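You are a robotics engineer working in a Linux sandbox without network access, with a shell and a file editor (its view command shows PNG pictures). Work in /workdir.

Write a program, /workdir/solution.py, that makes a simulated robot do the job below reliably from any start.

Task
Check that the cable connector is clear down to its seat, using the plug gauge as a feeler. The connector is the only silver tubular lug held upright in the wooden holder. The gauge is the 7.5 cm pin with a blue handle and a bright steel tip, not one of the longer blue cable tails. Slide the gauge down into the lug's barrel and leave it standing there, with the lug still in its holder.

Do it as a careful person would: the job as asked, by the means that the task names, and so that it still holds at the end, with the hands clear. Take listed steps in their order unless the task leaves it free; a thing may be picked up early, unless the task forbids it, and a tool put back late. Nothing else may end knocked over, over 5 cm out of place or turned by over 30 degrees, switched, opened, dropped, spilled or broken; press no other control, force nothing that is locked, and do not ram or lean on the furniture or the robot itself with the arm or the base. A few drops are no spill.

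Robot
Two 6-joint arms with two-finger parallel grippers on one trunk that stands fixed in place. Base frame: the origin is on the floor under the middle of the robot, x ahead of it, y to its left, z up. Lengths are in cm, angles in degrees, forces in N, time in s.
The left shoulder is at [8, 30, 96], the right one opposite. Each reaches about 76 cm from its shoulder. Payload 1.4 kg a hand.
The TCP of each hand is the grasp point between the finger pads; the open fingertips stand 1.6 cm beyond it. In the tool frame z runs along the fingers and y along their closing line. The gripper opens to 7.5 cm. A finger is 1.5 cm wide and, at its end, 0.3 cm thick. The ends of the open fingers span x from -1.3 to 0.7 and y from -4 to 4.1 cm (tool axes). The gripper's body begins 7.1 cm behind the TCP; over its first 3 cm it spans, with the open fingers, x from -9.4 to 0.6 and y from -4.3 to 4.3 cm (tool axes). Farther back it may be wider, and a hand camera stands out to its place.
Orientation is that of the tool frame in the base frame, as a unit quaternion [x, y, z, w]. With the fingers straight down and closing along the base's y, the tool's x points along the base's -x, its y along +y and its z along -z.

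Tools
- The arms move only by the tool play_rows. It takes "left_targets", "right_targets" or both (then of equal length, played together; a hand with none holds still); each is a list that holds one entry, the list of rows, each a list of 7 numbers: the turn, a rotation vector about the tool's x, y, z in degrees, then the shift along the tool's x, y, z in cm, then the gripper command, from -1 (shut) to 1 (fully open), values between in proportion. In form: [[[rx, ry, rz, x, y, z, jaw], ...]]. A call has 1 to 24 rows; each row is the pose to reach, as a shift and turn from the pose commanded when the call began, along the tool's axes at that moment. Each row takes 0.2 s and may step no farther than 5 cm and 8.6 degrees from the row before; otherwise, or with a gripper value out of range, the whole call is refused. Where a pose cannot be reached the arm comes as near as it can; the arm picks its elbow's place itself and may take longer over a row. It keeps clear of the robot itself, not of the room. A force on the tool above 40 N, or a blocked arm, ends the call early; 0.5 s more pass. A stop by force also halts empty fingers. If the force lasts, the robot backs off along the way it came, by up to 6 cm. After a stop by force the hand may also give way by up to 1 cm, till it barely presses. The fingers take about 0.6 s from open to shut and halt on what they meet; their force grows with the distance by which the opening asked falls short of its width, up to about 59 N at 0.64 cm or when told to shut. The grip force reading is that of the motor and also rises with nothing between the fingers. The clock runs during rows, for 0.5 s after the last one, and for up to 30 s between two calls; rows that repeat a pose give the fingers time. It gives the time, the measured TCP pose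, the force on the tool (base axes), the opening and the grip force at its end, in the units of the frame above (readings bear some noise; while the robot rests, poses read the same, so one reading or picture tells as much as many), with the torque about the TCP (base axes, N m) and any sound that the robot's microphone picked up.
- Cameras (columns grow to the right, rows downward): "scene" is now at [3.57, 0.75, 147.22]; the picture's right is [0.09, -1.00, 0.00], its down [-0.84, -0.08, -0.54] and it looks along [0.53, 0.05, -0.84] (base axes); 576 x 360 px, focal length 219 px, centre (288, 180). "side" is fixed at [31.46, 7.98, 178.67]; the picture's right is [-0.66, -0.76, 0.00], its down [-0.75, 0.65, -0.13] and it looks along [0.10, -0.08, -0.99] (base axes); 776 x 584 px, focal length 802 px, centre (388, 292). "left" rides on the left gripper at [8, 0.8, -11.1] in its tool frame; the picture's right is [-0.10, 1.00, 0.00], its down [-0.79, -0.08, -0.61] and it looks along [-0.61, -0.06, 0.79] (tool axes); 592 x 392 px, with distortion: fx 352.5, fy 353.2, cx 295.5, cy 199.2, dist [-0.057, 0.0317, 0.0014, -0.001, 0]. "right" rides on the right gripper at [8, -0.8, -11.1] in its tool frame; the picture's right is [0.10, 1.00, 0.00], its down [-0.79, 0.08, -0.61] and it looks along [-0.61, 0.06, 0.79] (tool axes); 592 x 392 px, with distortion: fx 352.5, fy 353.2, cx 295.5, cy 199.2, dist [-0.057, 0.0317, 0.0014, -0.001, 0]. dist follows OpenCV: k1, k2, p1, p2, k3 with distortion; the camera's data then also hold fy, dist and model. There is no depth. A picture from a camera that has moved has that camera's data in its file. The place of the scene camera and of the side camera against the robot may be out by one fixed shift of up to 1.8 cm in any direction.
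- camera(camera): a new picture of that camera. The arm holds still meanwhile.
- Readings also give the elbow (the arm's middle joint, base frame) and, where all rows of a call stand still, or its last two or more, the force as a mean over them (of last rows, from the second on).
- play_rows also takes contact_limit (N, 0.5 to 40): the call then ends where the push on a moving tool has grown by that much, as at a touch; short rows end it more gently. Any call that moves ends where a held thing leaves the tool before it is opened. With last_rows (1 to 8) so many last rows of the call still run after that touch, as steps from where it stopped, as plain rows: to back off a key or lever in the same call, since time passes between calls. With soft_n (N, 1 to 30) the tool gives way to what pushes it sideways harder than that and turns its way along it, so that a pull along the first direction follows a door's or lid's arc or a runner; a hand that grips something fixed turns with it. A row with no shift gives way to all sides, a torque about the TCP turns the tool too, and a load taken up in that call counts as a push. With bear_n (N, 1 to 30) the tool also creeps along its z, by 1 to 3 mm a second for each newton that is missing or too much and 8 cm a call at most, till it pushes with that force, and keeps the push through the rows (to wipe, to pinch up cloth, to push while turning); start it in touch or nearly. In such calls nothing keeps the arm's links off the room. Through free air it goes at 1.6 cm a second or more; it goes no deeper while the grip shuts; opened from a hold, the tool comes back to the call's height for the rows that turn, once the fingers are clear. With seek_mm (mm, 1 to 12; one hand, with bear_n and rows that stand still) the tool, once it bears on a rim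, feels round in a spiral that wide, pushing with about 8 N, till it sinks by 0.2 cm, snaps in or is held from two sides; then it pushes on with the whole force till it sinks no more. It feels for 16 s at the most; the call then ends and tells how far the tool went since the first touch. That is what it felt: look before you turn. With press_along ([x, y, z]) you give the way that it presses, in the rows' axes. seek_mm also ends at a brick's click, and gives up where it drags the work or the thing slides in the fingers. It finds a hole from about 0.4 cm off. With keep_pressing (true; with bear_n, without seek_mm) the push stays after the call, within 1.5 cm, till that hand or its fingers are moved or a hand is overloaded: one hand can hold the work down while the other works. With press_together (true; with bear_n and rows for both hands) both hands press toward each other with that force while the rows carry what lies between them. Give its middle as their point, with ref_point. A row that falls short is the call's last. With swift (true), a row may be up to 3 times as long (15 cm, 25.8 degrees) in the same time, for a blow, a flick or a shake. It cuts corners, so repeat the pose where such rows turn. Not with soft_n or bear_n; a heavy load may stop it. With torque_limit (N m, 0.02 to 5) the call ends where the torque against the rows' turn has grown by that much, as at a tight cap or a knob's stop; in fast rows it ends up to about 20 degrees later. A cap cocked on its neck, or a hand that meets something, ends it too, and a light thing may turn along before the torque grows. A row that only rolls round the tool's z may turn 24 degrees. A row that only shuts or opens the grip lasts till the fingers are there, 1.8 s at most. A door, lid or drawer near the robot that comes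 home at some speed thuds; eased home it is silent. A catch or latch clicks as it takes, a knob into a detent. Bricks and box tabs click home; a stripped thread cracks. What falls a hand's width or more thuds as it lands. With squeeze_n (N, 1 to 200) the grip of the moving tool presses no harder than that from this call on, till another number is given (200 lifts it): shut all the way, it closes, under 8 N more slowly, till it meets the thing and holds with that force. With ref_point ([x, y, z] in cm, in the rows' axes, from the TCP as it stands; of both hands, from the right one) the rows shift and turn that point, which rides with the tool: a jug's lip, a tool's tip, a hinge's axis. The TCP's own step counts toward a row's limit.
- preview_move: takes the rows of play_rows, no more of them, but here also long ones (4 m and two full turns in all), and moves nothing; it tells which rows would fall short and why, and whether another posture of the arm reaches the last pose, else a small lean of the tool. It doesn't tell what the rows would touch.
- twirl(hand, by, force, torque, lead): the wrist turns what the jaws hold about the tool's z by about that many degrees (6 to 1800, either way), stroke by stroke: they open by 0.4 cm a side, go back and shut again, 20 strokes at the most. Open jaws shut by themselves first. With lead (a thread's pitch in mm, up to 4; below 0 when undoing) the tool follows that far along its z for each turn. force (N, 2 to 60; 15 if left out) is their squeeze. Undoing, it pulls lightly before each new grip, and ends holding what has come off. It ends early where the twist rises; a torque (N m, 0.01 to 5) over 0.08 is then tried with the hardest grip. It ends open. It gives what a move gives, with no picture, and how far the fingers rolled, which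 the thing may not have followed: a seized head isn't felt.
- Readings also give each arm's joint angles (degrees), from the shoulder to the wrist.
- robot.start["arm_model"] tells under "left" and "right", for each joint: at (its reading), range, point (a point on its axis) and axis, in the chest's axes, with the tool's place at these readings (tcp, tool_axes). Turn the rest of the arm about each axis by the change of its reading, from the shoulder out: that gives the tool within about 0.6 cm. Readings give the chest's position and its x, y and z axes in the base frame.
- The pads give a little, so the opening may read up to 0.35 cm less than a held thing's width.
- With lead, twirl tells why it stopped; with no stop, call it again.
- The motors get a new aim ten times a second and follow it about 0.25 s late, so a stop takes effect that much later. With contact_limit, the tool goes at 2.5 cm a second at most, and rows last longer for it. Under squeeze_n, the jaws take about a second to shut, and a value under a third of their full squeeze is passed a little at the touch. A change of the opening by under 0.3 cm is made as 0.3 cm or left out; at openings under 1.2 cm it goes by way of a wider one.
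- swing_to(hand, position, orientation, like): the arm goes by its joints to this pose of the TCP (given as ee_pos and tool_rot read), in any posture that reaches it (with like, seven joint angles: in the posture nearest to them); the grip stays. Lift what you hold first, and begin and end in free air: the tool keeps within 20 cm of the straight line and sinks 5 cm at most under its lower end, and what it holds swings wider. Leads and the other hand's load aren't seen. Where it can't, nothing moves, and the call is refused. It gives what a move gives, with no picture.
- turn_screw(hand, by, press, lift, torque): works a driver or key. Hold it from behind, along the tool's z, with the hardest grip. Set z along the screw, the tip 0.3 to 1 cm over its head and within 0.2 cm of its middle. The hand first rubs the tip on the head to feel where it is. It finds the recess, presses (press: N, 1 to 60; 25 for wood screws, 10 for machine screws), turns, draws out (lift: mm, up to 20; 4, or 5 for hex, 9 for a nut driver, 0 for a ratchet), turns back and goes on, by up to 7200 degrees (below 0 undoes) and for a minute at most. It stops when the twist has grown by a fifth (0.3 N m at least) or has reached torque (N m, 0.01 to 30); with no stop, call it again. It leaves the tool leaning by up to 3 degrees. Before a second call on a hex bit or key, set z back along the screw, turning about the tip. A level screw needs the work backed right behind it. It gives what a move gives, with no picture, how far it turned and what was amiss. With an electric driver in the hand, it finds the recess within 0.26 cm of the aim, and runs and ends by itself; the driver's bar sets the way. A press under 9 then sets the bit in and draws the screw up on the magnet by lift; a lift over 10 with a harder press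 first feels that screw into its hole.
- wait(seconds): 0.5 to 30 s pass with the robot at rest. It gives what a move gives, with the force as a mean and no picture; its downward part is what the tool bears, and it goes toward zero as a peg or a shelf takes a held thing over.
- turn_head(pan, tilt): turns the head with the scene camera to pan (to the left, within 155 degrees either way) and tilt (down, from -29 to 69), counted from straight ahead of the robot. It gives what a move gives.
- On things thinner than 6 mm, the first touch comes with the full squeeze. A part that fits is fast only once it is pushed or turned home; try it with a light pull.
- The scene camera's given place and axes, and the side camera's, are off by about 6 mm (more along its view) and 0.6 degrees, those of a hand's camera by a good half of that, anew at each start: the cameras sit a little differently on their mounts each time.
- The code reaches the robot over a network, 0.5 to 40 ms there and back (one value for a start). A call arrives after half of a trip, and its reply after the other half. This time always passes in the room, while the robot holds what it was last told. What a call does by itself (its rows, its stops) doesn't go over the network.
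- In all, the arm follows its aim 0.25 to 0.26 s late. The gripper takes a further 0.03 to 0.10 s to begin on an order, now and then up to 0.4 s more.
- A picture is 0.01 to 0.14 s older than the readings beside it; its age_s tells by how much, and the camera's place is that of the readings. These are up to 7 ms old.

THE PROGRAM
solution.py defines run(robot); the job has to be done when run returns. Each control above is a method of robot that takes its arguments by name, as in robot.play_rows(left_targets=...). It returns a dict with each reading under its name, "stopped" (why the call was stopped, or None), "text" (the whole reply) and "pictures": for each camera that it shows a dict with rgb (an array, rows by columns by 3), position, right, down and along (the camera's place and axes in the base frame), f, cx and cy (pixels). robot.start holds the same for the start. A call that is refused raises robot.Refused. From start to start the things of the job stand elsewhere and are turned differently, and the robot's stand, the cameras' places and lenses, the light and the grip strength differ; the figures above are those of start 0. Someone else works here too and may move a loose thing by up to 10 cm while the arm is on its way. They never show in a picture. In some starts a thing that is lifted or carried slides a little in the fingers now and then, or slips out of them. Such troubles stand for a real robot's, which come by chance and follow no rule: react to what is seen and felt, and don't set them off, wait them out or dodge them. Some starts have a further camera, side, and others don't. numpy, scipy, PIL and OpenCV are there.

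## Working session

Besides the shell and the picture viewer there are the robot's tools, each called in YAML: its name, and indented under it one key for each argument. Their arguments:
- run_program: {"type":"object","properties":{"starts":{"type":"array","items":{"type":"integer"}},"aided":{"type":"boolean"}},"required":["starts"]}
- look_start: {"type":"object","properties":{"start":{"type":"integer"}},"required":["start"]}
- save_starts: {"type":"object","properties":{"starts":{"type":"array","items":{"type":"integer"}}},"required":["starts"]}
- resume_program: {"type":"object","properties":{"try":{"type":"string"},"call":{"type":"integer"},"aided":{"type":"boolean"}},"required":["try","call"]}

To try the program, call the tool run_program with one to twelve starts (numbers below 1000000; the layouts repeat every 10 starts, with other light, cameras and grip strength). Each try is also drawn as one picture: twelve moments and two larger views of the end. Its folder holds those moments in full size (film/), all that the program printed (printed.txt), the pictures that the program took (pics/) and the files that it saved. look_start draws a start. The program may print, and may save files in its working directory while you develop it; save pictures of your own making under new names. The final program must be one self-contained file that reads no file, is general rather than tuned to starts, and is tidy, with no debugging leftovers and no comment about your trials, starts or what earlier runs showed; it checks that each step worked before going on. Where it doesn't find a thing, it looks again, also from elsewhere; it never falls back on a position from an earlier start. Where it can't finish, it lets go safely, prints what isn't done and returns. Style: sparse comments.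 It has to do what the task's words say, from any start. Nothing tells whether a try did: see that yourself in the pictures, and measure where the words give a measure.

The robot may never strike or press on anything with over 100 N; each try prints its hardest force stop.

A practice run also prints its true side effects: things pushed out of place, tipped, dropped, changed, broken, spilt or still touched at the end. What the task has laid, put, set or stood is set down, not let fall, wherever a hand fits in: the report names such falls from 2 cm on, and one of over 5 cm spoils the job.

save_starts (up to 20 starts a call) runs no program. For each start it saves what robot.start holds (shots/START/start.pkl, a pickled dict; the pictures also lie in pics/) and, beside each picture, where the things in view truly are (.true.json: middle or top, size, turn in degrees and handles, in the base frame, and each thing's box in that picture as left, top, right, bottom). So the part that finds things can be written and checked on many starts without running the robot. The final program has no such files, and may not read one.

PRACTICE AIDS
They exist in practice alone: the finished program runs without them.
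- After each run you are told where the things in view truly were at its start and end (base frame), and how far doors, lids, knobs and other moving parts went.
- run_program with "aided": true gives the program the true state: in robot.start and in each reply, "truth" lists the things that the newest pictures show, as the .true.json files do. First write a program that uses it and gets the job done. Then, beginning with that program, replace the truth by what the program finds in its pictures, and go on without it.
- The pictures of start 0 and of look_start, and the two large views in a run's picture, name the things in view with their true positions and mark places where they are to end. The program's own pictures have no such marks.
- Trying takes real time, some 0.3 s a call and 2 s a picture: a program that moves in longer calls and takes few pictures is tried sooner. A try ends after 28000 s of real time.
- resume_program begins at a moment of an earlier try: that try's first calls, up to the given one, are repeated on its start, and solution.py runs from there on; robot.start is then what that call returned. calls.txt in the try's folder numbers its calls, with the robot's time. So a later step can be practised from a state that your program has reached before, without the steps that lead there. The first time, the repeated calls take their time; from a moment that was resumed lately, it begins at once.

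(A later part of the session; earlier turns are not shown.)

View /workdir/dev/m1.png

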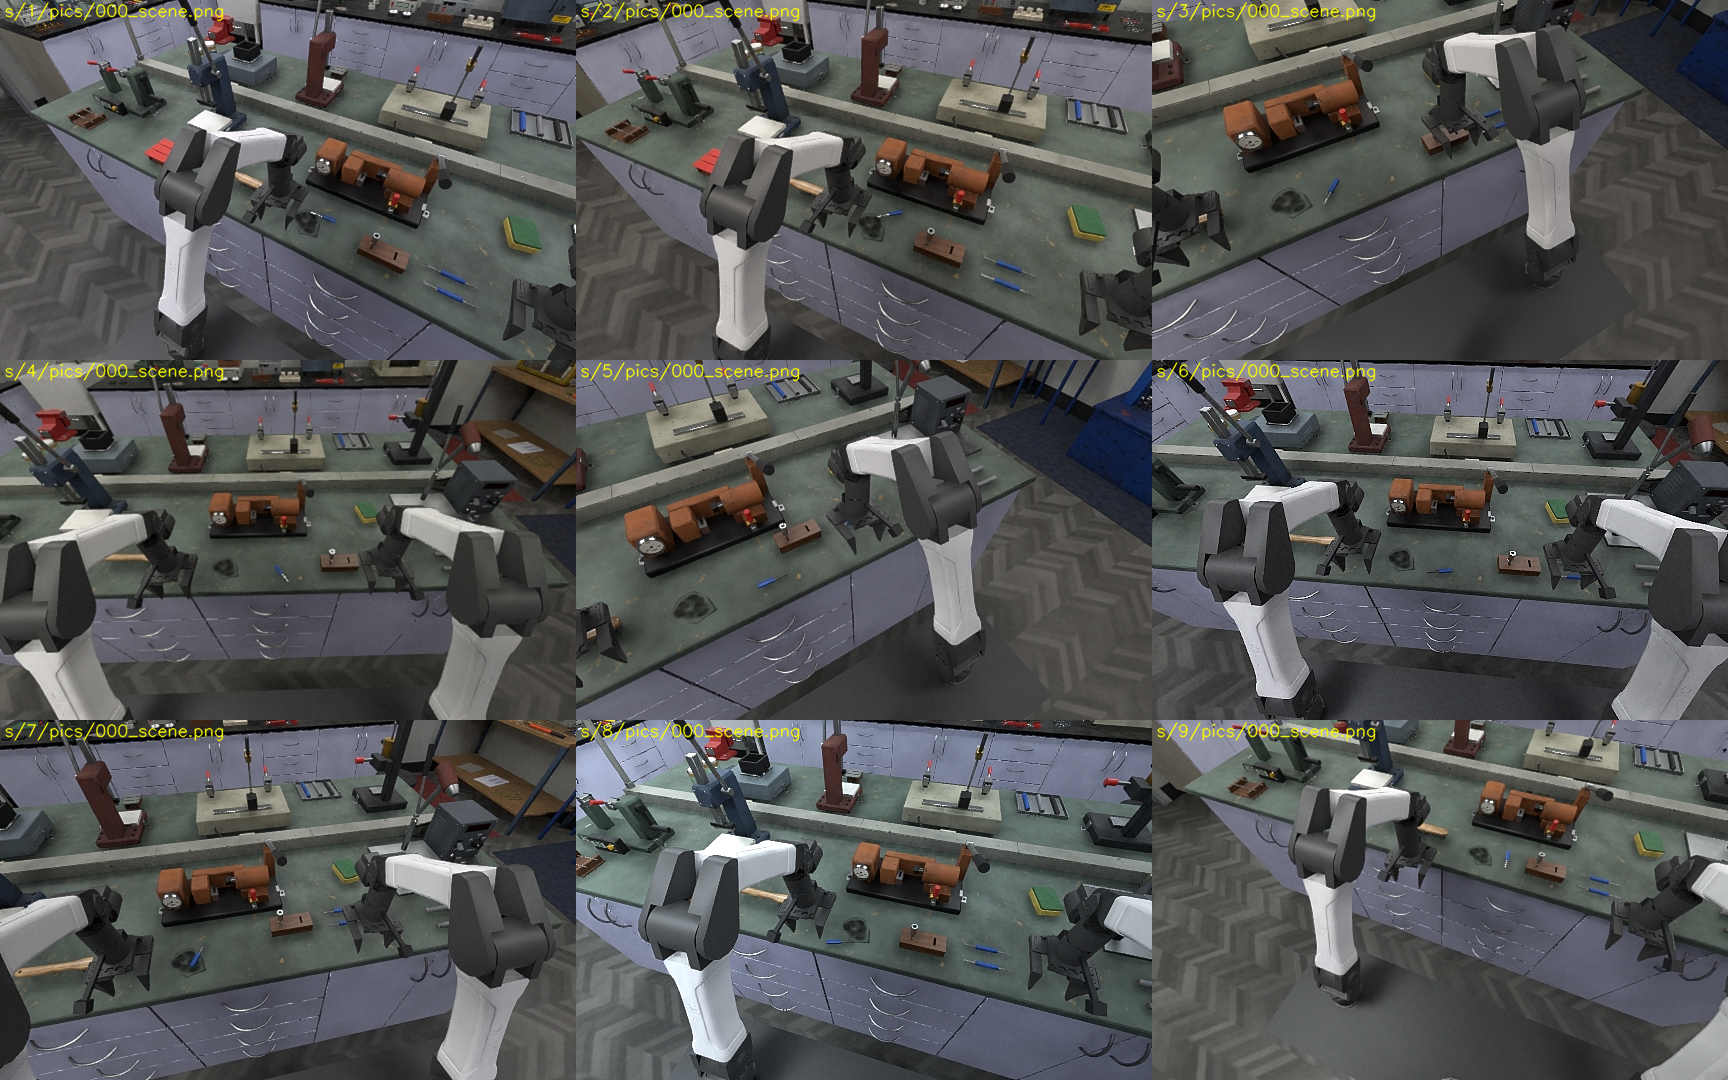

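View /workdir/dev/m2.png

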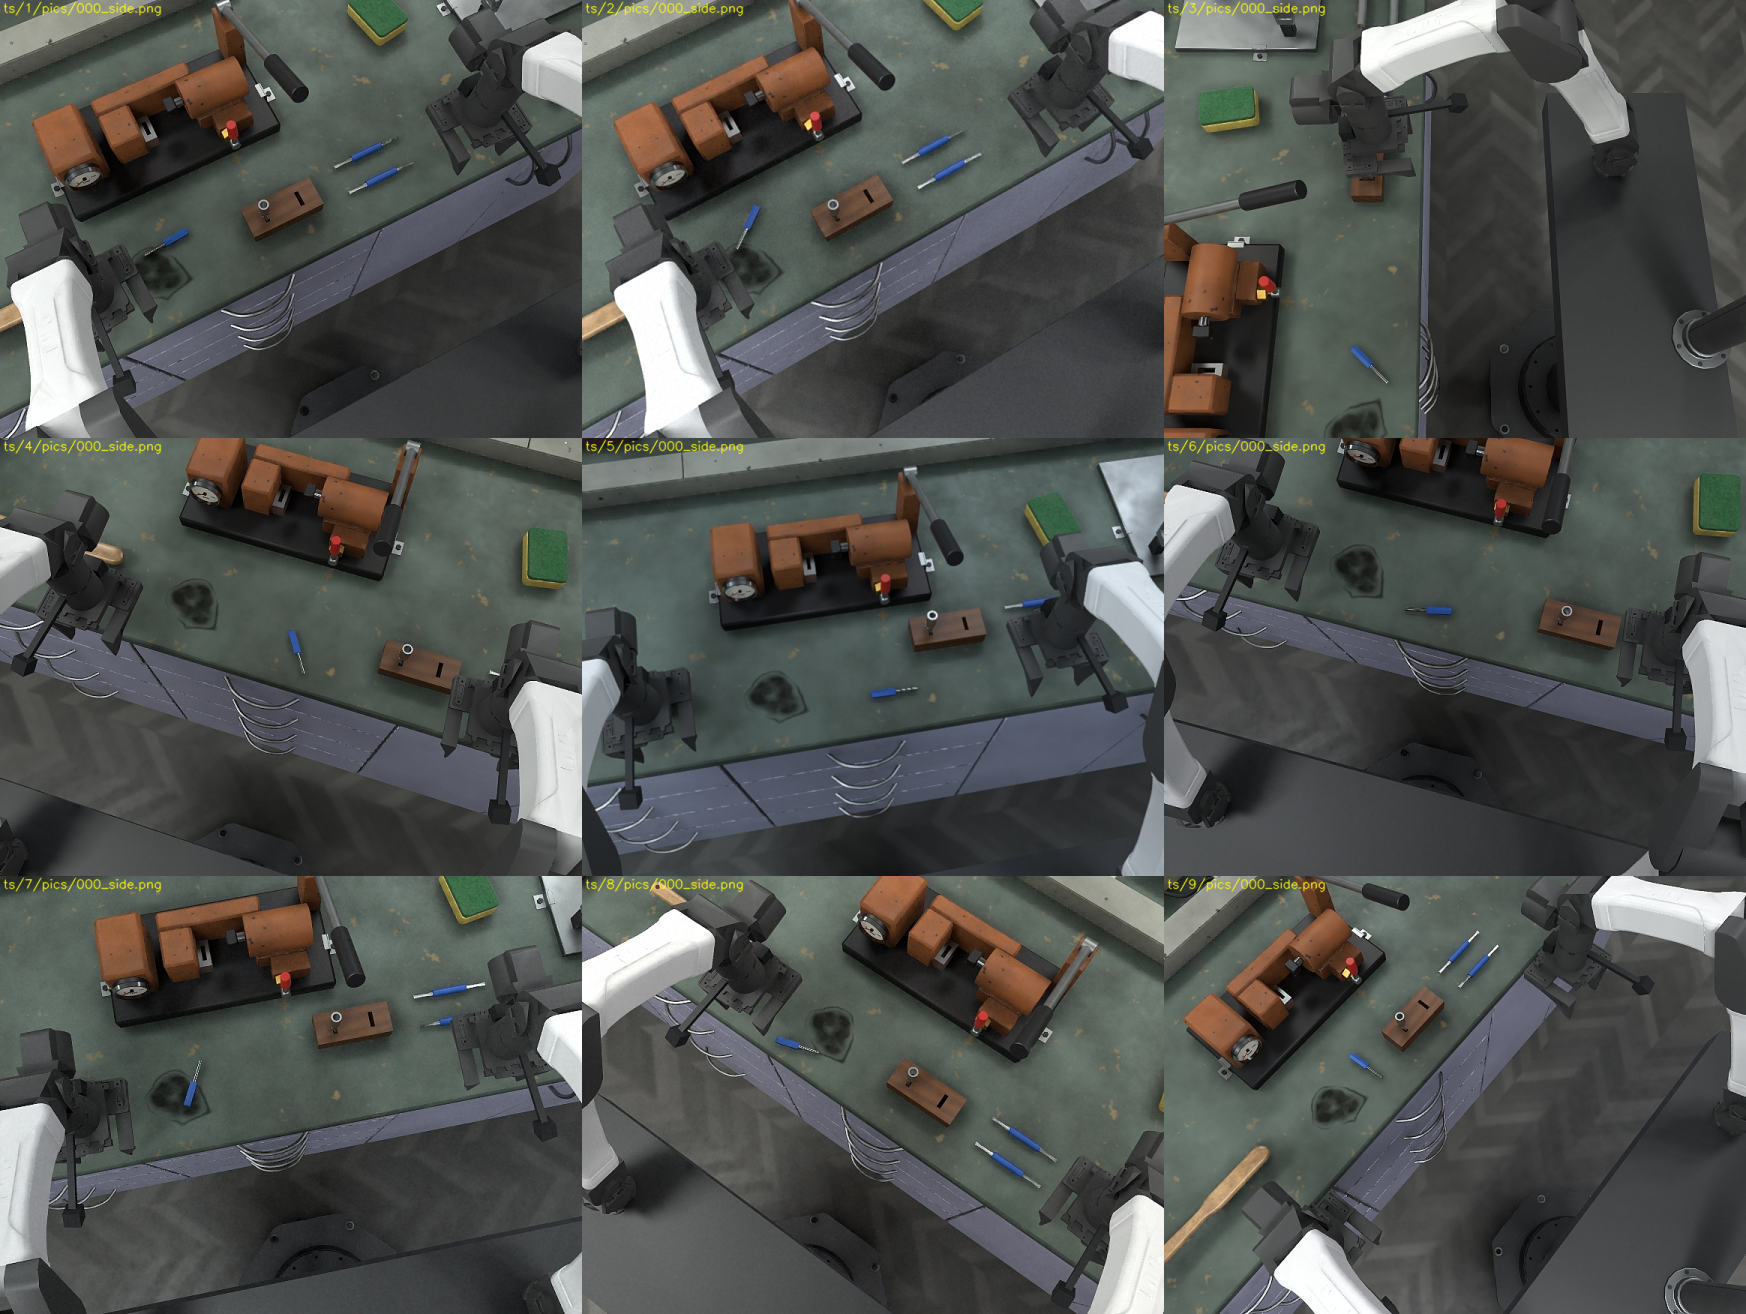

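```bash
cd /workdir; cat > dev/base.py <<'E'
import pickle, time
import numpy as np, cv2
from scipy.spatial.transform import Rotation as Rot
np.set_printoptions(precision=2, suppress=True, linewidth=160)
def unit(v):
    v=np.asarray(v,float); return v/np.linalg.norm(v)
def pose(R,p):
    T=np.eye(4); T[:3,:3]=R; T[:3,3]=p; return T
def rv(v): return Rot.from_rotvec(np.radians(v)).as_matrix()
def down(yaw=0,pitch=0):
    # tool -x heads to yaw; pitch>0 swings the fingers toward -x (camera goes low)
    return rv([0,0,yaw])@rv([0,-pitch,0])@np.diag([-1.,1,-1])
class Kin:
    def __init__(s,m,chest):
        k=[0,1,3,4,5,6]
        s.at=np.array(m['at'])[k]; s.rng=np.array(m['range'])[k]
        s.pt=np.array(m['point'])[k]+chest; s.ax=np.array([unit(a) for a in np.array(m['axis'])[k]])
        s.T0=pose(Rot.from_matrix(np.array(m['tool_axes']).T).as_matrix(),np.array(m['tcp'])+chest)
    def fk(s,q,jac=False):
        T=np.eye(4); A=[];P=[]
        for i in range(6):
            A.append(T[:3,:3]@s.ax[i]); P.append(T[:3,:3]@s.pt[i]+T[:3,3])
            R=cv2.Rodrigues(s.ax[i]*np.radians(q[i]-s.at[i]))[0]
            T=T@pose(R,s.pt[i]-R@s.pt[i])
        T=T@s.T0
        if not jac: return T
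        A=np.array(A);P=np.array(P)
        return T,np.vstack([np.cross(A,T[:3,3]-P).T,A.T])*np.pi/180,P
    def ik(s,T,q0=None,it=60):
        q=np.array(s.at if q0 is None else q0,float); W=np.array([1,1,1,15,15,15.])
        for _ in range(it):
            F,J,_p=s.fk(q,True)
            e=np.r_[T[:3,3]-F[:3,3],cv2.Rodrigues(T[:3,:3]@F[:3,:3].T)[0].ravel()]*W
            if np.linalg.norm(e)<0.01: return q
            J=J*W[:,None]
            d=np.linalg.solve(J.T@J+1e-4*np.eye(6),J.T@e)
            q=np.clip(q+d*min(1,25/np.abs(d).max()),s.rng[:,0],s.rng[:,1])
        return None
    def margin(s,q): return min((q-s.rng[:,0]).min(),(s.rng[:,1]-q).min())
class Dev:
    def __init__(s,robot):
        s.r=robot; s.last=robot.start; s.log=[('start',robot.start)]
        s.jaw={'left':1,'right':1}
        s.cmd={h:s.read(h) for h in s.jaw}
        if 'arm_model' in robot.start:
            s.kin={h:Kin(robot.start['arm_model'][h],np.array(robot.start['chest position'])) for h in s.jaw}
    def read(s,h): return pose(Rot.from_quat(s.last[h+'_tool_rot']).as_matrix(),s.last[h+'_ee_pos'])
    def q(s,h): return np.array(s.last[h+'_joint angles'])[[0,1,3,4,5,6]]
    def note(s,tag,r):
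        if 'left_ee_pos' in r: s.last=r
        s.log.append((tag,r)); return r
    def rep(s,h,tag=''):
        T=s.read(h); C=s.cmd[h]
        print(tag,h,'t',s.last['time_s'],'pos',T[:3,3],'err',T[:3,3]-C[:3,3],np.degrees(Rot.from_matrix(T[:3,:3]@C[:3,:3].T).as_rotvec()),'F',s.last[h+'_force'],'q',s.q(h),'w',s.last[h+'_grip_width'],s.last['stopped'] or '')
    def swing(s,h,T,q=None):
        kw={}
        if q is not None: kw['like']=[float(x) for x in np.insert(q,2,0)]
        s.note('swing',s.r.swing_to(hand=h,position=T[:3,3].tolist(),orientation=Rot.from_matrix(T[:3,:3]).as_quat().tolist(),**kw)); s.cmd[h]=T; s.rep(h,'swing')
    def move(s,h,T,jaw=None,v=2.5,w=6,hold=0,tag='move',**kw):
        if jaw is not None: s.jaw[h]=jaw
        D=np.linalg.inv(s.cmd[h])@T; r=np.degrees(Rot.from_matrix(D[:3,:3]).as_rotvec()); p=D[:3,3]
        n=int(max(1,np.ceil(np.linalg.norm(p)/v),np.ceil(np.linalg.norm(r)/w)))
        if n+hold>24:
            s.move(h,s.cmd[h]@pose(rv(r/2),p/2),None,v,w,0,tag,**kw); return s.move(h,T,None,v,w,hold,tag,**kw)
        rows=[[*(r*min(1,i/n)),*(p*min(1,i/n)),s.jaw[h]] for i in range(1,n+1+hold)]
        out=s.note(tag,s.r.play_rows(**{h+'_targets':[[[float(x) for x in row] for row in rows]]},**kw)); s.cmd[h]=T; s.rep(h,tag); return out
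    def pic(s,c,tag='pic'):
        return s.note(tag,s.r.camera(camera=c))['pictures'][c]
    def save(s): pickle.dump(s.log,open('log.pkl','wb'))
E
cat > dev/e1.py <<'E'
def run(robot):
    d=Dev(robot)
    try:
        th={t['name']:t for t in robot.start['truth']}
        print(robot.start['truth'])
        g=np.array(th['plug gauge']['centre']); lug=np.array(th['large aluminium cable lug']['centre']); top=np.array([lug[0],lug[1],91.7])
        for h,y in (('left',30),('right',-30)):
            d.move(h,pose(down(),[38,y,104]))
        print(d.last['text']); print(d.last.keys(), d.last['pictures'].keys())
        r=d.note('head',robot.turn_head(pan=0,tilt=55)); print(r['text'],r['pictures'].keys())
        d.pic('scene'); print(d.last['text'])
        yaw=th['plug gauge']['yaw']+180
        for z in (100,92,87.5):
            d.swing('left',pose(down(yaw),[g[0],g[1],z])) if z==100 else d.move('left',pose(down(yaw),[g[0],g[1],z]))
            d.pic('left')
        d.move('left',pose(down(yaw),[g[0],g[1],95]))
        d.move('left',d.cmd['left'],jaw=-0.7,hold=4); d.pic('left')
        d.move('left',pose(down(0,0),[38,30,104]),jaw=1)
        d.move('right',pose(down(45,0),top+[0,0,8])); d.pic('right')
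        d.move('right',pose(down(45,0),top+[0,0,3])); d.pic('right')
        d.move('right',pose(down(45,25),top+[-1,-1,3])); d.pic('right'); d.pic('side');d.pic('scene')
        d.move('right',pose(down(45,40),top+[-2,-2,3])); d.pic('right'); d.pic('side')
        for i in range(8):
            T=d.cmd['right'].copy(); T[:3,3]+=[0.15,0,0]; d.move('right',T)
        for i in range(10):
            T=d.cmd['right'].copy(); T[:3,3]-=[0.15,0,0]; d.move('right',T)
        for i in range(10):
            T=d.cmd['right'].copy(); T[:3,3]+=[0,0.15,0]; d.move('right',T)
        for i in range(10):
            T=d.cmd['right'].copy(); T[:3,3]+=[0,0,0.2]; d.move('right',T)
        for i in range(10):
            T=d.cmd['right'].copy(); T[:3,3]-=[0,0,0.2]; d.move('right',T)
    finally: d.save()
E
cat dev/base.py dev/e1.py > solution.py
```

```text
(no output)
```

run_program:
  starts: [0]
  aided: true

```text
start 0: the program crashed; ended at 5 s after 5 calls; force stops 0; side effects: none; picture: runs/002_start0/film.png
truly, at the start (base frame, cm): plug gauge middle [47.6, 13.1, 84.5], turned -152.0 degrees; first lug barrel top [52.0, -2.4, 88.7], turned -180.0 degrees; stripped tail middle [50.0, -22.4, 84.6], turned -90.0 degrees; stripped tail middle [55.0, -22.4, 84.6], turned -90.0 degrees; wire brush middle [55.0, 45.0, 86.0], turned -90.0 degrees; lug holder middle [52.0, -5.4, 85.5], turned -180.0 degrees; lug crimper pointer middle [68.0, 21.5, 91.5], turned to 0.0 degrees (shut 0.0, open 240.0); large aluminium cable lug middle [52.0, -2.4, 88.2], turned -180.0 degrees; sleeved joint middle [49.0, -65.0, 85.1], turned -90.0 degrees; sponge middle [77.0, -35.0, 85.6]; lug crimper release valve middle [64.4, -1.5, 91.4], turned to 90.0 degrees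 (shut 0.0, open 90.0); sleeved joint middle [55.0, -65.0, 85.1], turned -90.0 degrees; lug crimper pump lever middle [67.2, -8.5, 105.4], turned to -0.0 degrees (shut 0.0, open 32.0); lug top drawer middle [61.9, 55.0, 66.3], slid to 0.0 (shut 0.0, open 36.0); gland top drawer middle [61.9, 5.0, 66.3], slid to 0.0 (shut 0.0, open 36.0); lug crimper die middle [73.0, 4.8, 92.1], slid to 0.0 (shut 0.0, open 4.0)
truly, at the end (base frame, cm): plug gauge middle [47.6, 13.1, 84.5], turned -152.0 degrees; first lug barrel top [52.0, -2.4, 88.7], turned -180.0 degrees; stripped tail middle [50.0, -22.4, 84.6], turned -90.0 degrees; wire brush middle [55.0, 45.0, 86.0], turned -90.0 degrees; stripped tail middle [55.0, -22.4, 84.6], turned -90.0 degrees; lug crimper pointer middle [68.0, 21.5, 91.5], turned to 0.0 degrees (shut 0.0, open 240.0); lug holder middle [52.0, -5.4, 85.5], turned -180.0 degrees; large aluminium cable lug middle [52.0, -2.4, 88.2], turned -180.0 degrees; lug crimper pump lever middle [67.2, -8.5, 105.4], turned to -0.0 degrees (shut 0.0, open 32.0); sleeved joint middle [49.0, -65.0, 85.1], turned -90.0 degrees; lug crimper release valve middle [64.4, -1.5, 91.4], turned to 90.0 degrees (shut 0.0, open 90.0); sleeved joint middle [55.0, -65.0, 85.1], turned -90.0 degrees; sponge middle [77.0, -35.0, 85.6]; lug crimper die middle [73.0, 4.8, 92.1], slid to 0.0 (shut 0.0, open 4.0)
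truly, parts that move: lug crimper pointer turns from 0 (shut) to 240 (open) degrees: 0 at the start, 0 to 0 on the way, 0 at the end; lug crimper release valve turns from 0 (shut) to 90 (open) degrees: 90 at the start, 90 to 90 on the way, 90 at the end; lug crimper pump lever turns from 0 (shut) to 32 (open) degrees: -0 at the start, -0 to -0 on the way, -0 at the end; lug top drawer slides from 0 (shut) to 360 (open) mm: 0 at the start, 0 to 0 on the way, 0 at the end; gland top drawer slides from 0 (shut) to 360 (open) mm: 0 at the start, 0 to 0 on the way, 0 at the end; lug crimper die slides from 0 (shut) to 40 (open) mm: 0 at the start, 0 to 0 on the way, 0 at the end
es']) dict_keys([])
time_s: 5.0
left_ee_pos: [40.05, 30.19, 100.94]
left_tool_rot: [0.001, 0.999, 0.001, 0.035]
left_force: [-2.0, -0.1, -3.7]
left_wrist_torque: [0.03, -0.53, 0.01]
left_grip_width: 7.5
left_finger_force: 0.1
left_joint angles: [-0.2, 22.3, 0.0, 70.6, 83.2, 90.1, -0.3]
left_elbow: [18.0, 29.98, 120.41]
right_ee_pos: [38.14, -30.03, 101.07]
right_tool_rot: [0.0, 1.0, 0.001, -0.006]
right_force: [0.4, -0.2, -1.3]
right_wrist_torque: [-0.03, -0.06, 0.01]
right_grip_width: 7.5
right_finger_force: 0.0
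right_joint angles: [-0.1, 22.4, 0.0, 70.8, 87.5, 89.9, -0.1]
right_elbow: [18.0, -29.99, 120.39]
chest position: [-0.01, 0.01, 96.0]
chest axes: [[1.0, 0.0, 0.0], [0.0, 1.0, 0.0], [0.0, 0.0, 1.0]]
head pan, tilt: [0.1, 54.9] dict_keys([])
time_s: 5.0
left_ee_pos: [40.05, 30.19, 100.94]
left_tool_rot: [0.001, 0.999, 0.001, 0.035]
left_force: [-2.0, -0.1, -3.7]
left_wrist_torque: [0.03, -0.53, 0.01]
left_grip_width: 7.5
left_finger_force: 0.1
left_joint angles: [-0.2, 22.3, 0.0, 70.6, 83.2, 90.1, -0.3]
left_elbow: [18.0, 29.98, 120.41]
right_ee_pos: [38.14, -30.03, 101.07]
right_tool_rot: [0.0, 1.0, 0.001, -0.006]
right_force: [0.4, -0.2, -1.3]
right_wrist_torque: [-0.03, -0.06, 0.01]
right_grip_width: 7.5
right_finger_force: 0.0
right_joint angles: [-0.1, 22.4, 0.0, 70.8, 87.5, 89.9, -0.1]
right_elbow: [18.0, -29.99, 120.39]
chest position: [-0.01, 0.01, 96.0]
chest axes: [[1.0, 0.0, 0.0], [0.0, 1.0, 0.0], [0.0, 0.0, 1.0]]
head pan, tilt: [0.1, 54.9]
Traceback (most recent call last):
  File "solution.py", line 83, in run
    d.swing('left',pose(down(yaw),[g[0],g[1],z])) if z==100 else d.move('left',pose(down(yaw),[g[0],g[1],z]))
    ~~~~~~~^^^^^^^^^^^^^^^^^^^^^^^^^^^^^^^^^^^^^^
  File "solution.py", line 58, in swing
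    s.note('swing',s.r.swing_to(hand=h,position=T[:3,3].tolist(),orientation=Rot.from_matrix(T[:3,:3]).as_quat().tolist(),**kw)); s.cmd[h]=T; s.rep(h,'swing')
                   ~~~~~~~~~~~~^^^^^^^^^^^^^^^^^^^^^^^^^^^^^^^^^^^^^^^^^^^^^^^^^^^^^^^^^^^^^^^^^^^^^^^^^^^^^^^^^^^^^^^^^^^^^^^^
Refused: it found no way there; nothing moved
```

```bash
cd /workdir; ls runs/002_start0 runs/002_start0/*/; head -c 2500 runs/002_start0/printed.txt | tail -c 900; cat runs/002_start0/calls.txt; cat > dev/k1.py <<'E'
exec(open('dev/base.py').read())
s=pickle.load(open('shots/0/start.pkl','rb'))
K={h:Kin(s['arm_model'][h],np.array(s['chest position'])) for h in ('left','right')}
for z in (85,90,95,100):
  print(z,K['left'].ik(pose(down(28),[47.6,13.1,z])))
print('pick')
for pitch in (-25,0,20,35):
  print('pitch',pitch)
  for yaw in range(-180,180,30):
    out=[]
    for z in (84.8,92):
        b=None
        for j6 in (0,-90,90):
            q0=K['left'].at.copy(); q0[5]=j6
            q=K['left'].ik(pose(down(yaw,pitch),[48,10,z]),q0)
            if q is not None: b=q;break
        out.append(None if b is None else b.round(0))
    print(yaw,*out)
E
python3 dev/k1.py
```

```text
runs/002_start0:
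calls.txt
film
film.png
log.pkl
pics
printed.txt
solution.py

runs/002_start0/film/:
00_0s.png
01_0s.png
02_0s.png
03_5s.png
04_5s.png
05_5s.png
06_5s.png
07_5s.png
08_5s.png
09_5s.png
10_5s.png
11_5s.png

runs/002_start0/pics/:
000_left.json
000_left.png
000_right.json
000_right.png
000_scene.json
000_scene.png
000_side.json
000_side.png
004_scene.json
004_scene.png
': 90.0, 'shut_open': [0.0, 90.0]}, {'name': 'sleeved joint', 'centre': [55.0, -65.0, 85.1], 'size': [24.0, 2.5, 2.3], 'yaw': -90.0, 'tilt': 0, 'foot_top_z': [84.0, 86.3]}, {'name': 'lug crimper pump lever', 'centre': [67.2, -8.5, 105.4], 'handles': [[60.0, -8.5, 109.0]], 'moves': 'turns', 'axis': [0.0, -1.0, 0.0], 'pivot': [81.0, -8.5, 98.5], 'now': -0.0, 'shut_open': [0.0, 32.0]}, {'name': 'lug top drawer', 'centre': [61.9, 55.0, 66.3], 'handles': [[41.6, 55.0, 70.6]], 'moves': 'slides', 'axis': [-1.0, 0.0, 0.0], 'now': 0.0, 'shut_open': [0.0, 36.0]}, {'name': 'gland top drawer', 'centre': [61.9, 5.0, 66.3], 'handles': [[41.6, 5.0, 70.6]], 'moves': 'slides', 'axis': [-1.0, 0.0, 0.0], 'now': 0.0, 'shut_open': [0.0, 36.0]}, {'name': 'lug crimper die', 'centre': [73.0, 4.8, 92.1], 'moves': 'slides', 'axis': [0.0, 1.0, 0.0], 'now': 0.0, 'shut_open': [0.0, 4.0]}]
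move left t 2.0 pos [ 40.031 2.0 s play_rows
2 3.9 s play_rows
3 5.0 s turn_head
4 5.0 s camera
85 [18.07 52.13 58.87 69.   90.   46.07]
90 [18.07 51.6  48.47 79.93 90.   46.07]
95 None
100 None
pick
pitch -25
-180 None None
-150 [  38.   37.   95.   38.  113. -114.] [  38.   31.   87.   52.  113. -114.]
-120 [ 39.  53.  65.  66. 115. -80.] [ 39.  50.  54.  80. 115. -80.]
-90 None None
-60 None None
-30 None None
0 None None
30 None None
60 [12. 60. 53. 75. 66. 71.] None
90 [ 12.  41.  87.  46.  66. 103.] [ 12.  36.  79.  60.  66. 103.]
120 None None
150 None None
pitch 0
-180 None None
-150 None None
-120 [ 31.  48.  67.  65.  90. -89.] [ 31.  47.  53.  81.  90. -89.]
-90 [ 30.  54.  55.  71.  90. -60.] None
-60 [ 28.  61.  44.  76.  90. -32.] None
-30 [26. 64. 37. 79. 90. -4.] None
0 [23. 62. 41. 77. 90. 23.] None
30 [21. 56. 51. 72. 90. 51.] None
60 [20. 50. 63. 67. 90. 80.] [20. 49. 48. 83. 90. 80.]
90 [ 20.  44.  74.  62.  90. 110.] [ 20.  42.  61.  77.  90. 110.]
120 None None
150 None None
pitch 20
-180 None None
-150 None None
-120 [ 24.  49.  63.  70.  70. -97.] [ 24.  49.  47.  86.  70. -97.]
-90 [ 24.  44.  73.  55.  72. -65.] [ 24.  42.  60.  70.  72. -65.]
-60 [ 24.  40.  80.  43.  79. -34.] [ 24.  37.  68.  58.  79. -34.]
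-30 [25. 39. 83. 38. 88. -4.] [25. 35. 72. 53. 88. -4.]
0 [26. 39. 82. 41. 99. 25.] [26. 36. 70. 56. 99. 25.]
30 [ 27.  42.  76.  51. 107.  55.] [ 27.  40.  63.  65. 107.  55.]
60 [ 27.  48.  66.  65. 110.  87.] [ 27.  47.  52.  81. 110.  87.]
90 None None
120 None None
150 None None
pitch 35
-180 None None
-150 None None
-120 [  18.   54.   57.   77.   56. -104.] None
-90 [ 19.  40.  83.  45.  57. -68.] [ 19.  36.  72.  59.  57. -68.]
-60 [ 21.  31.  99.  21.  69. -34.] [ 21.  26.  90.  36.  69. -34.]
-30 [ 25.  28. 105.  12.  87.  -4.] [25. 22. 96. 27. 87. -4.]
0 [ 29.  30. 102.  17. 106.  24.] [ 29.  24.  93.  32. 106.  24.]
30 [ 32.  36.  89.  36. 120.  57.] [ 32.  32.  79.  51. 120.  57.]
60 [ 33.  49.  66.  67. 125.  93.] [ 33.  48.  52.  82. 125.  93.]
90 None None
120 None None
150 None None
```

```bash
cd /workdir; python3 -c "
import pickle,json,os,glob
import numpy as np
for i in range(10):
    T={}
    for j in (i,i+10):
      for f in glob.glob(f'shots/{j}/pics/*.true.json'):
        for o in json.load(open(f))['things']: T[o['name']]=o
    lug=np.array(T['large aluminium cable lug']['centre']); lev=np.array(T['lug crimper pump lever']['handles'][0]); g=np.array(T['plug gauge']['centre'])
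    print(i,'lug',lug[:2],'lever',lev,'lug-lever',(lug-lev)[:2].round(1),'gauge',g[:2],'g-lever',(g-lev)[:2].round(1),'g-lug',(g-lug)[:2].round(1),T['plug gauge']['yaw'],'drawer',T['gland top drawer']['handles'],'brush',T['wire brush']['centre'][:2], T['lug crimper pump lever']['axis'])
print(sorted(T))
"
python3 - <<'E'
import cv2
ims=[]
a=cv2.imread('/workdir/shots/13/pics/000_side.png')
cv2.imwrite('/workdir/dev/m1.png',cv2.resize(a,None,fx=1.6,fy=1.6,interpolation=cv2.INTER_CUBIC))
E
```

```text
0 lug [52.  -2.4] lever [ 60.   -8.5 109. ] lug-lever [-8.   6.1] gauge [47.6 13.1] g-lever [-12.4  21.6] g-lug [-4.4 15.5] -152.0 drawer [[41.6, 5.0, 70.6]] brush [55.0, 45.0] [0.0, -1.0, 0.0]
1 lug [47.   4.4] lever [ 55.   -3.5 109. ] lug-lever [-8.   7.9] gauge [50.7 19.9] g-lever [-4.3 23.4] g-lug [ 3.7 15.5] 94.0 drawer [[36.6, 10.0, 70.6]] brush [50.0, 50.0] [0.0, -1.0, 0.0]
2 lug [47.   7.5] lever [ 55.   -3.5 109. ] lug-lever [-8. 11.] gauge [52.7 20.2] g-lever [-2.3 23.7] g-lug [ 5.7 12.7] 128.0 drawer [[36.6, 10.0, 70.6]] brush [50.0, 50.0] [0.0, -1.0, 0.0]
3 lug [ 47. -26.] lever [ 55.  -13.5 109. ] lug-lever [ -8.  -12.5] gauge [45.3  3.7] g-lever [-9.7 17.2] g-lug [-1.7 29.7] 137.0 drawer [[36.6, 0.0, 70.6]] brush [50.0, 40.0] [0.0, -1.0, 0.0]
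4 lug [ 52.  -16.4] lever [ 60.   -8.5 109. ] lug-lever [-8.  -7.9] gauge [48.9 -0.3] g-lever [-11.1   8.2] g-lug [-3.1 16.1] -147.0 drawer [[41.6, 5.0, 70.6]] brush [55.0, 45.0] [0.0, -1.0, 0.0]
5 lug [ 53.4 -13. ] lever [ 55.  -13.5 109. ] lug-lever [-1.6  0.5] gauge [44.4 -5.4] g-lever [-10.6   8.1] g-lug [-9.   7.6] -91.0 drawer [[36.6, 0.0, 70.6]] brush [50.0, 40.0] [0.0, -1.0, 0.0]
6 lug [ 47.  -14.8] lever [ 55.   -8.5 109. ] lug-lever [-8.  -6.3] gauge [43.5  5.8] g-lever [-11.5  14.3] g-lug [-3.5 20.6] 101.0 drawer [[36.6, 5.0, 70.6]] brush [50.0, 45.0] [0.0, -1.0, 0.0]
7 lug [52.9 -8. ] lever [ 55.   -8.5 109. ] lug-lever [-2.1  0.5] gauge [48.6 15.5] g-lever [-6.4 24. ] g-lug [-4.3 23.5] -26.0 drawer [[36.6, 5.0, 70.6]] brush [50.0, 45.0] [0.0, -1.0, 0.0]
8 lug [47.   2.5] lever [ 55.   -8.5 109. ] lug-lever [-8. 11.] gauge [41.6 21.5] g-lever [-13.4  30. ] g-lug [-5.4 19. ] -73.0 drawer [[36.6, 5.0, 70.6]] brush [50.0, 45.0] [0.0, -1.0, 0.0]Traceback (most recent call last):
  File "<string>", line 10, in <module>
    print(i,'lug',lug[:2],'lever',lev,'lug-lever',(lug-lev)[:2].round(1),'gauge',g[:2],'g-lever',(g-lev)[:2].round(1),'g-lug',(g-lug)[:2].round(1),T['plug gauge']['yaw'],'drawer',T['gland top drawer']['handles'],'brush',T['wire brush']['centre'][:2], T['lug crimper pump lever']['axis'])
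                                                                                                                                                                                   ~^^^^^^^^^^^^^^^^^^^^
KeyError: 'gland top drawer'
```

View /workdir/dev/m1.png

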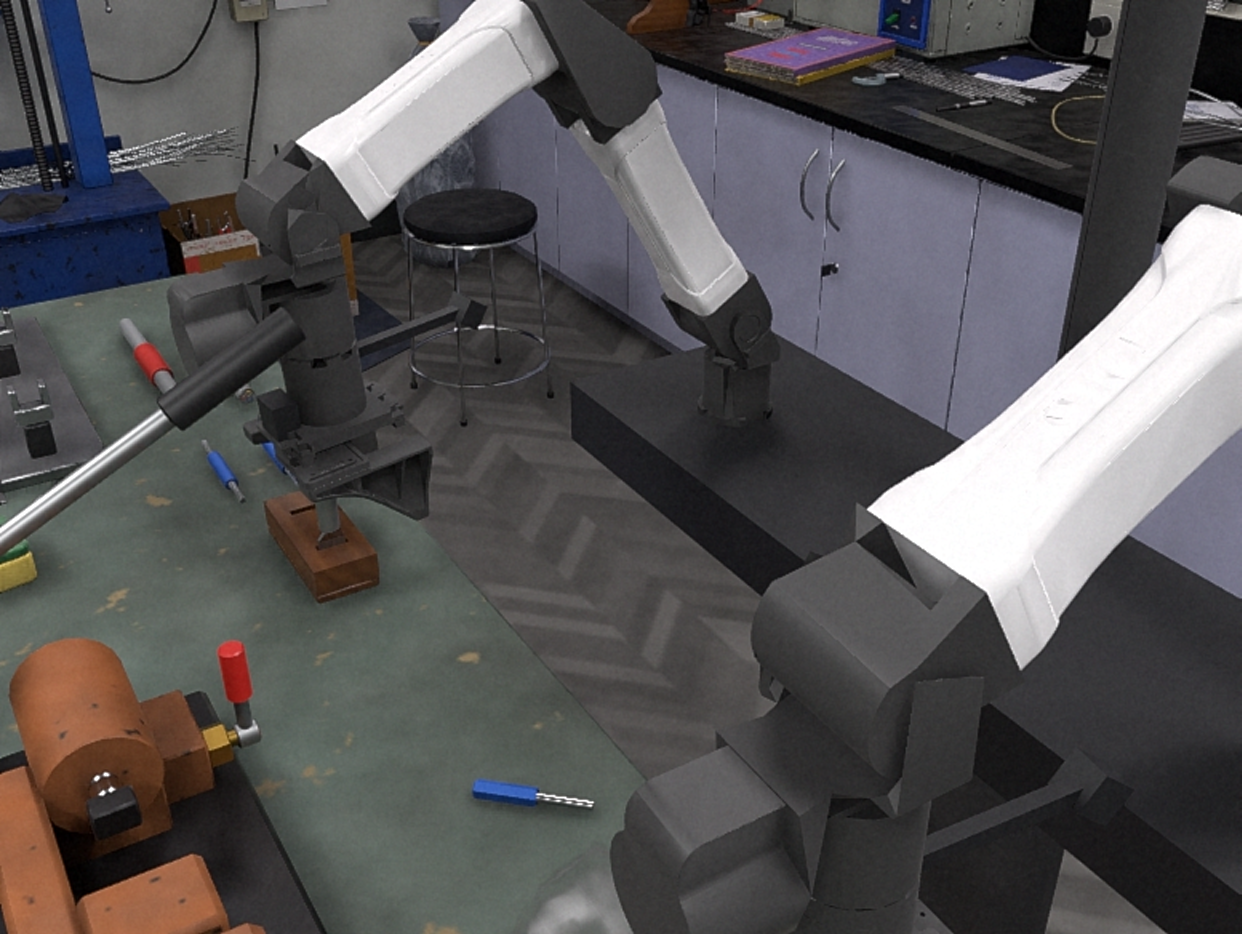

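```bash
cd /workdir; cat > dev/k2.py <<'E'
exec(open('dev/base.py').read())
s=pickle.load(open('shots/0/start.pkl','rb'))
K={h:Kin(s['arm_model'][h],np.array(s['chest position'])) for h in ('left','right')}
def best(h,T):
    out=[]
    for j5,j6 in ((90,0),(40,90),(140,90),(40,-90),(140,-90)):
        q0=K[h].at.copy(); q0[5]=j6; q0[4]=j5
        q=K[h].ik(T,q0)
        if q is not None: out.append(q)
    return max(out,key=K[h].margin) if out else None
for lug in ((47,7.5),(47,-26),(62,-5),(53,-13)):
  for h in K:
    print(lug,h)
    for zh in range(-150,151,15):
        o=[best(h,pose(down(zh+180,-70),[*lug,z])) for z in (94.5,100)]
        if o[0] is not None: print('   fingers head',zh,*[None if q is None else q.round(0) for q in o])
E
python3 dev/k2.py
```

```text
(47, 7.5) left
   fingers head -105 [ 7. 57. 63. 79. 21. 69.] None
   fingers head -90 [  7.  37. 100.  23.  21. 111.] [  7.  31.  96.  33.  21. 111.]
   fingers head 30 [  50.   35.  105.   14.  158. -118.] [  50.   29.  101.   25.  158. -118.]
   fingers head 45 [ 50.  53.  70.  70. 159. -75.] [ 50.  49.  65.  80. 159. -75.]
(47, 7.5) right
   fingers head -30 [ 60.  82.  14.  85. 160. -89.] None
   fingers head 105 [ 25.  54.  71.  31.  22. 117.] [ 25.  50.  65.  40.  22. 117.]
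(47, -26) left
(47, -26) right
   fingers head -75 [ 29.  52.  75.  87. 156. -53.] None
   fingers head -60 [ 30.  34. 104.  42. 160. -90.] [ 30.  28.  99.  53. 160. -90.]
   fingers head 75 [-19.  39.  97.  55.  20.  79.] [-19.  33.  92.  66.  20.  79.]
(62, -5) left
(62, -5) right
(53, -13) left
(53, -13) right
   fingers head -45 [  40.   46.   84.   36.  159. -105.] [  40.   41.   79.   46.  159. -105.]
   fingers head 90 [-0. 54. 69. 58. 20. 89.] [-0. 50. 63. 67. 20. 89.]
```

```bash
cd /workdir; cat >> dev/base.py <<'E'
def best(K,T):
    out=[]
    for j5,j6 in ((90,0),(60,90),(120,90),(60,-90),(120,-90)):
        q0=K.at.copy(); q0[5]=j6; q0[4]=j5
        q=K.ik(T,q0)
        if q is not None: out.append(q)
    return max(out,key=K.margin) if out else None
def settle(d,h,T,n=3,**kw):
    for i in range(n):
        R=d.read(h); C=d.cmd[h].copy()
        C[:3,:3]=T[:3,:3]@R[:3,:3].T@C[:3,:3]; C[:3,3]+=T[:3,3]-R[:3,3]
        d.move(h,C,tag='settle',**kw)
        R=d.read(h); print('     left over',R[:3,3]-T[:3,3],np.degrees(Rot.from_matrix(R[:3,:3]@T[:3,:3].T).as_rotvec()))
E
cat > dev/e2.py <<'E'
def run(robot):
    d=Dev(robot)
    try:
        th={t['name']:t for t in robot.start['truth']}
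        g=np.array(th['plug gauge']['centre']); lug=np.array(th['large aluminium cable lug']['centre']); top=np.array([lug[0],lug[1],91.7])
        yaw=th['plug gauge']['yaw']; u=np.array([np.cos(np.radians(yaw)),np.sin(np.radians(yaw)),0])
        hc=g-1.5*u
        for h,y in (('left',30),('right',-30)):
            d.move(h,pose(down(0,25),[36,y,102]))
        T=pose(down(yaw+180,0),hc+[0,0,8]); print(best(d.kin['left'],T))
        d.swing('left',T); d.pic('left')
        T=pose(down(45,45),hc+[-14,-14,8]); d.swing('right',T); d.pic('right')
        T=pose(down(yaw+180,-20),hc+[0,0,5]); print(best(d.kin['left'],T))
        d.move('left',T,jaw=-0.1); settle(d,'left',T); d.pic('left'); d.pic('right')
        T=pose(down(yaw+180,-20),hc+[0,0,2.5]); settle(d,'left',T,2); d.pic('left'); d.pic('right')
        for i in range(3):
            T=d.cmd['left'].copy(); T[2,3]-=0.7; r=d.move('left',T,v=0.25,contact_limit=6); print(r['text'][:300])
            if r['stopped']: break
        d.pic('left'); d.pic('right')
        d.move('left',d.cmd['left'],jaw=-1,hold=3); d.pic('left'); d.pic('right')
        T=d.cmd['left'].copy(); T[2,3]+=6; d.move('left',T); d.pic('left'); d.pic('right')
        d.swing('right',pose(down(20,45),top+[-14,-6,8]))
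        T=pose(down(-60,70),top+[0,0,9]); d.swing('left',T); settle(d,'left',T); d.pic('left'); d.pic('right')
        T=pose(down(-60,70),top+[0,0,7]); settle(d,'left',T); d.pic('left'); d.pic('right'); d.pic('side'); d.pic('scene')
        for i in range(6):
            T=d.cmd['left'].copy(); T[:3,3]+=[0.15,0,0]; d.move('left',T)
        for i in range(10):
            T=d.cmd['left'].copy(); T[:3,3]-=[0.15,0,0]; d.move('left',T)
        for i in range(8):
            T=d.cmd['left'].copy(); T[:3,3]+=[0,0.15,0]; d.move('left',T)
        for i in range(10):
            T=d.cmd['left'].copy(); T[:3,3]+=[0,0,0.2]; d.move('left',T)
        for i in range(10):
            T=d.cmd['left'].copy(); T[:3,3]-=[0,0,0.2]; d.move('left',T)
    finally: d.save()
E
cat dev/base.py dev/e2.py > solution.py
```

```text
(no output)
```

run_program:
  starts: [1]
  aided: true

```text
start 1: the program ran to its end; ended at 55 s after 83 calls; force stops 0; side effects: none; picture: runs/003_start1/film.png
truly, at the start (base frame, cm): plug gauge middle [50.7, 19.9, 84.5], turned 94.0 degrees; first lug barrel top [47.0, 4.4, 88.7], turned 180.0 degrees; stripped tail middle [45.0, -15.6, 84.6], turned -90.0 degrees; stripped tail middle [50.0, -15.6, 84.6], turned -90.0 degrees; wire brush middle [50.0, 50.0, 86.0], turned -90.0 degrees; lug crimper pointer middle [63.0, 26.5, 91.5], turned to 0.0 degrees (shut 0.0, open 240.0); large aluminium cable lug middle [47.0, 4.4, 88.2], turned 180.0 degrees; lug holder middle [47.0, 1.4, 85.5], turned -180.0 degrees; sleeved joint middle [50.0, -60.0, 85.1], turned -90.0 degrees; sponge middle [72.0, -30.0, 85.6]; lug crimper release valve middle [59.4, 3.5, 91.4], turned to 90.0 degrees (shut 0.0, open 90.0); gland top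 drawer middle [56.9, 10.0, 66.3], slid to 0.0 (shut 0.0, open 36.0); lug crimper die middle [68.0, 9.8, 92.1], slid to 0.0 (shut 0.0, open 4.0); lug crimper pump lever middle [62.2, -3.5, 105.4], turned to -0.0 degrees (shut 0.0, open 32.0); lug top drawer middle [56.9, 60.0, 66.3], slid to 0.0 (shut 0.0, open 36.0); cap cupboard left door middle [40.9, -32.6, 44.2], turned to 0.0 degrees (shut 0.0, open 105.0)
truly, at the end (base frame, cm): plug gauge middle [50.7, 19.9, 84.5], turned 94.0 degrees; first lug barrel top [47.0, 4.4, 88.7], turned 180.0 degrees; large aluminium cable lug middle [47.0, 4.4, 88.2], turned 180.0 degrees; lug holder middle [47.0, 1.4, 85.5], turned -180.0 degrees; lug crimper release valve middle [59.4, 3.5, 91.4], turned to 90.0 degrees (shut 0.0, open 90.0); lug crimper pump lever middle [62.2, -3.5, 105.4], turned to -0.0 degrees (shut 0.0, open 32.0); lug crimper die middle [68.0, 9.8, 92.1], slid to 0.0 (shut 0.0, open 4.0); stripped tail middle [45.0, -15.6, 84.6], turned -90.0 degrees; stripped tail middle [50.0, -15.6, 84.6], turned -90.0 degrees; lug crimper pointer middle [63.0, 26.5, 91.5], turned to 0.0 degrees (shut 0.0, open 240.0); gland top drawer middle [56.9, 10.0, 66.3], slid to 0.0 (shut 0.0, open 36.0); wire brush middle [50.0, 50.0, 86.0], turned -90.0 degrees
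truly, parts that move: lug crimper pointer turns from 0 (shut) to 240 (open) degrees: 0 at the start, 0 to 0 on the way, 0 at the end; lug crimper release valve turns from 0 (shut) to 90 (open) degrees: 90 at the start, 90 to 90 on the way, 90 at the end; gland top drawer slides from 0 (shut) to 360 (open) mm: 0 at the start, 0 to 0 on the way, 0 at the end; lug crimper die slides from 0 (shut) to 40 (open) mm: 0 at the start, 0 to 0 on the way, 0 at the end; lug crimper pump lever turns from 0 (shut) to 32 (open) degrees: -0 at the start, -0 to -0 on the way, -0 at the end; lug top drawer slides from 0 (shut) to 360 (open) mm: 0 at the start, 0 to 0 on the way, 0 at the end; cap cupboard left door turns from 0 (shut) to 105 (open) degrees: 0 at the start, 0 to 0 on the way, 0 at the end; gland second drawer slides from 0 (shut) to 360 (open) mm: 0 at the start, 0 to 0 on the way, 0 at the end
0.11 -0.05 -0.79] [0.56 0.81 0.26] F [-0.5, -1.4, -2.8] q [ 20.2   8.7 119.7 -11.9  53.3 -15.9] w 0.0 
move left t 44.2 pos [46.25  5.59 98.34] err [-0.12 -0.07 -0.79] [0.48 0.67 0.24] F [-0.3, -0.5, -2.6] q [ 20.2   8.5 119.6 -11.6  53.3 -15.9] w 0.0 
move left t 44.9 pos [46.22  5.6  98.51] err [-0.15 -0.06 -0.82] [0.48 0.67 0.24] F [-1.2, -0.2, -3.0] q [ 20.2   8.3 119.4 -11.2  53.3 -15.9] w 0.0 
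move left t 45.7 pos [46.23  5.6  98.68] err [-0.14 -0.06 -0.85] [0.48 0.67 0.24] F [-0.4, -0.7, -2.7] q [ 20.2   8.2 119.1 -10.8  53.3 -15.9] w 0.0 
move left t 46.4 pos [46.32  5.58 99.1 ] err [-0.05 -0.08 -0.63] [0.4  0.53 0.23] F [2.6, -1.8, -2.6] q [ 20.2   8.  118.4 -10.   53.3 -15.9] w 0.0 
move left t 47.2 pos [46.32  5.58 99.11] err [-0.05 -0.08 -0.82] [0.48 0.67 0.24] F [-1.6, -0.6, -3.5] q [ 20.2   8.  118.3  -9.7  53.3 -15.9] w 0.0 
move left t 47.9 pos [46.36  5.55 99.35] err [-0.01 -0.11 -0.78] [0.48 0.67 0.24] F [-1.5, 0.0, -2.1] q [ 20.3   7.9 117.8  -9.3  53.3 -15.9] w 0.0 
move left t 48.6 pos [46.37  5.58 99.34] err [-0.   -0.08 -0.59] [0.48 0.67 0.24] F [0.0, -0.3, -1.6] q [ 20.2   7.9 117.9  -9.3  53.3 -15.9] w 0.0 
move left t 49.4 pos [46.37  5.58 99.34] err [-0.   -0.08 -0.39] [0.4  0.53 0.23] F [0.5, -1.4, -1.5] q [ 20.2   7.9 117.9  -9.3  53.3 -15.9] w 0.0 
move left t 50.1 pos [46.41  5.58 99.37] err [ 0.04 -0.08 -0.16] [0.4  0.53 0.23] F [2.2, -1.3, 1.7] q [ 20.2   7.9 117.9  -9.5  53.3 -16. ] w 0.0 
move left t 50.9 pos [46.4   5.51 99.39] err [ 0.03 -0.15  0.06] [0.29 0.22 0.12] F [4.8, -2.6, 1.3] q [ 20.3   7.9 118.   -9.9  53.3 -15.9] w 0.0 
move left t 51.6 pos [46.39  5.54 99.28] err [ 0.02 -0.12  0.15] [0.35 0.27 0.31] F [0.4, -1.5, 1.0] q [ 20.2   7.9 118.3 -10.1  53.3 -15.9] w 0.0 
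move left t 52.4 pos [46.44  5.54 99.26] err [ 0.07 -0.12  0.33] [ 0.25 -0.04  0.2 ] F [-0.8, -0.9, 0.7] q [ 20.2   7.9 118.6 -10.8  53.3 -15.9] w 0.0 
move left t 53.1 pos [46.38  5.56 99.15] err [ 0.01 -0.1   0.42] [ 0.2  -0.12  0.23] F [0.8, -1.6, 2.6] q [ 20.2   7.9 119.  -11.3  53.3 -15.9] w 0.0 
move left t 53.9 pos [46.36  5.59 98.97] err [-0.01 -0.07  0.44] [ 0.12 -0.26  0.21] F [0.2, -0.4, 3.0] q [ 20.2   8.  119.5 -11.9  53.3 -15.9] w 0.0 
move left t 54.6 pos [46.32  5.59 98.82] err [-0.05 -0.07  0.49] [ 0.12 -0.26  0.21] F [-3.4, -0.6, 1.3] q [ 20.2   8.  119.7 -12.2  53.3 -15.9] w 0.0 
move left t 55.3 pos [46.36  5.58 98.67] err [-0.01 -0.08  0.54] [ 0.04 -0.4   0.2 ] F [0.1, -0.6, 1.8] q [ 20.2   8.2 119.9 -12.7  53.3 -16. ] w 0.0
```

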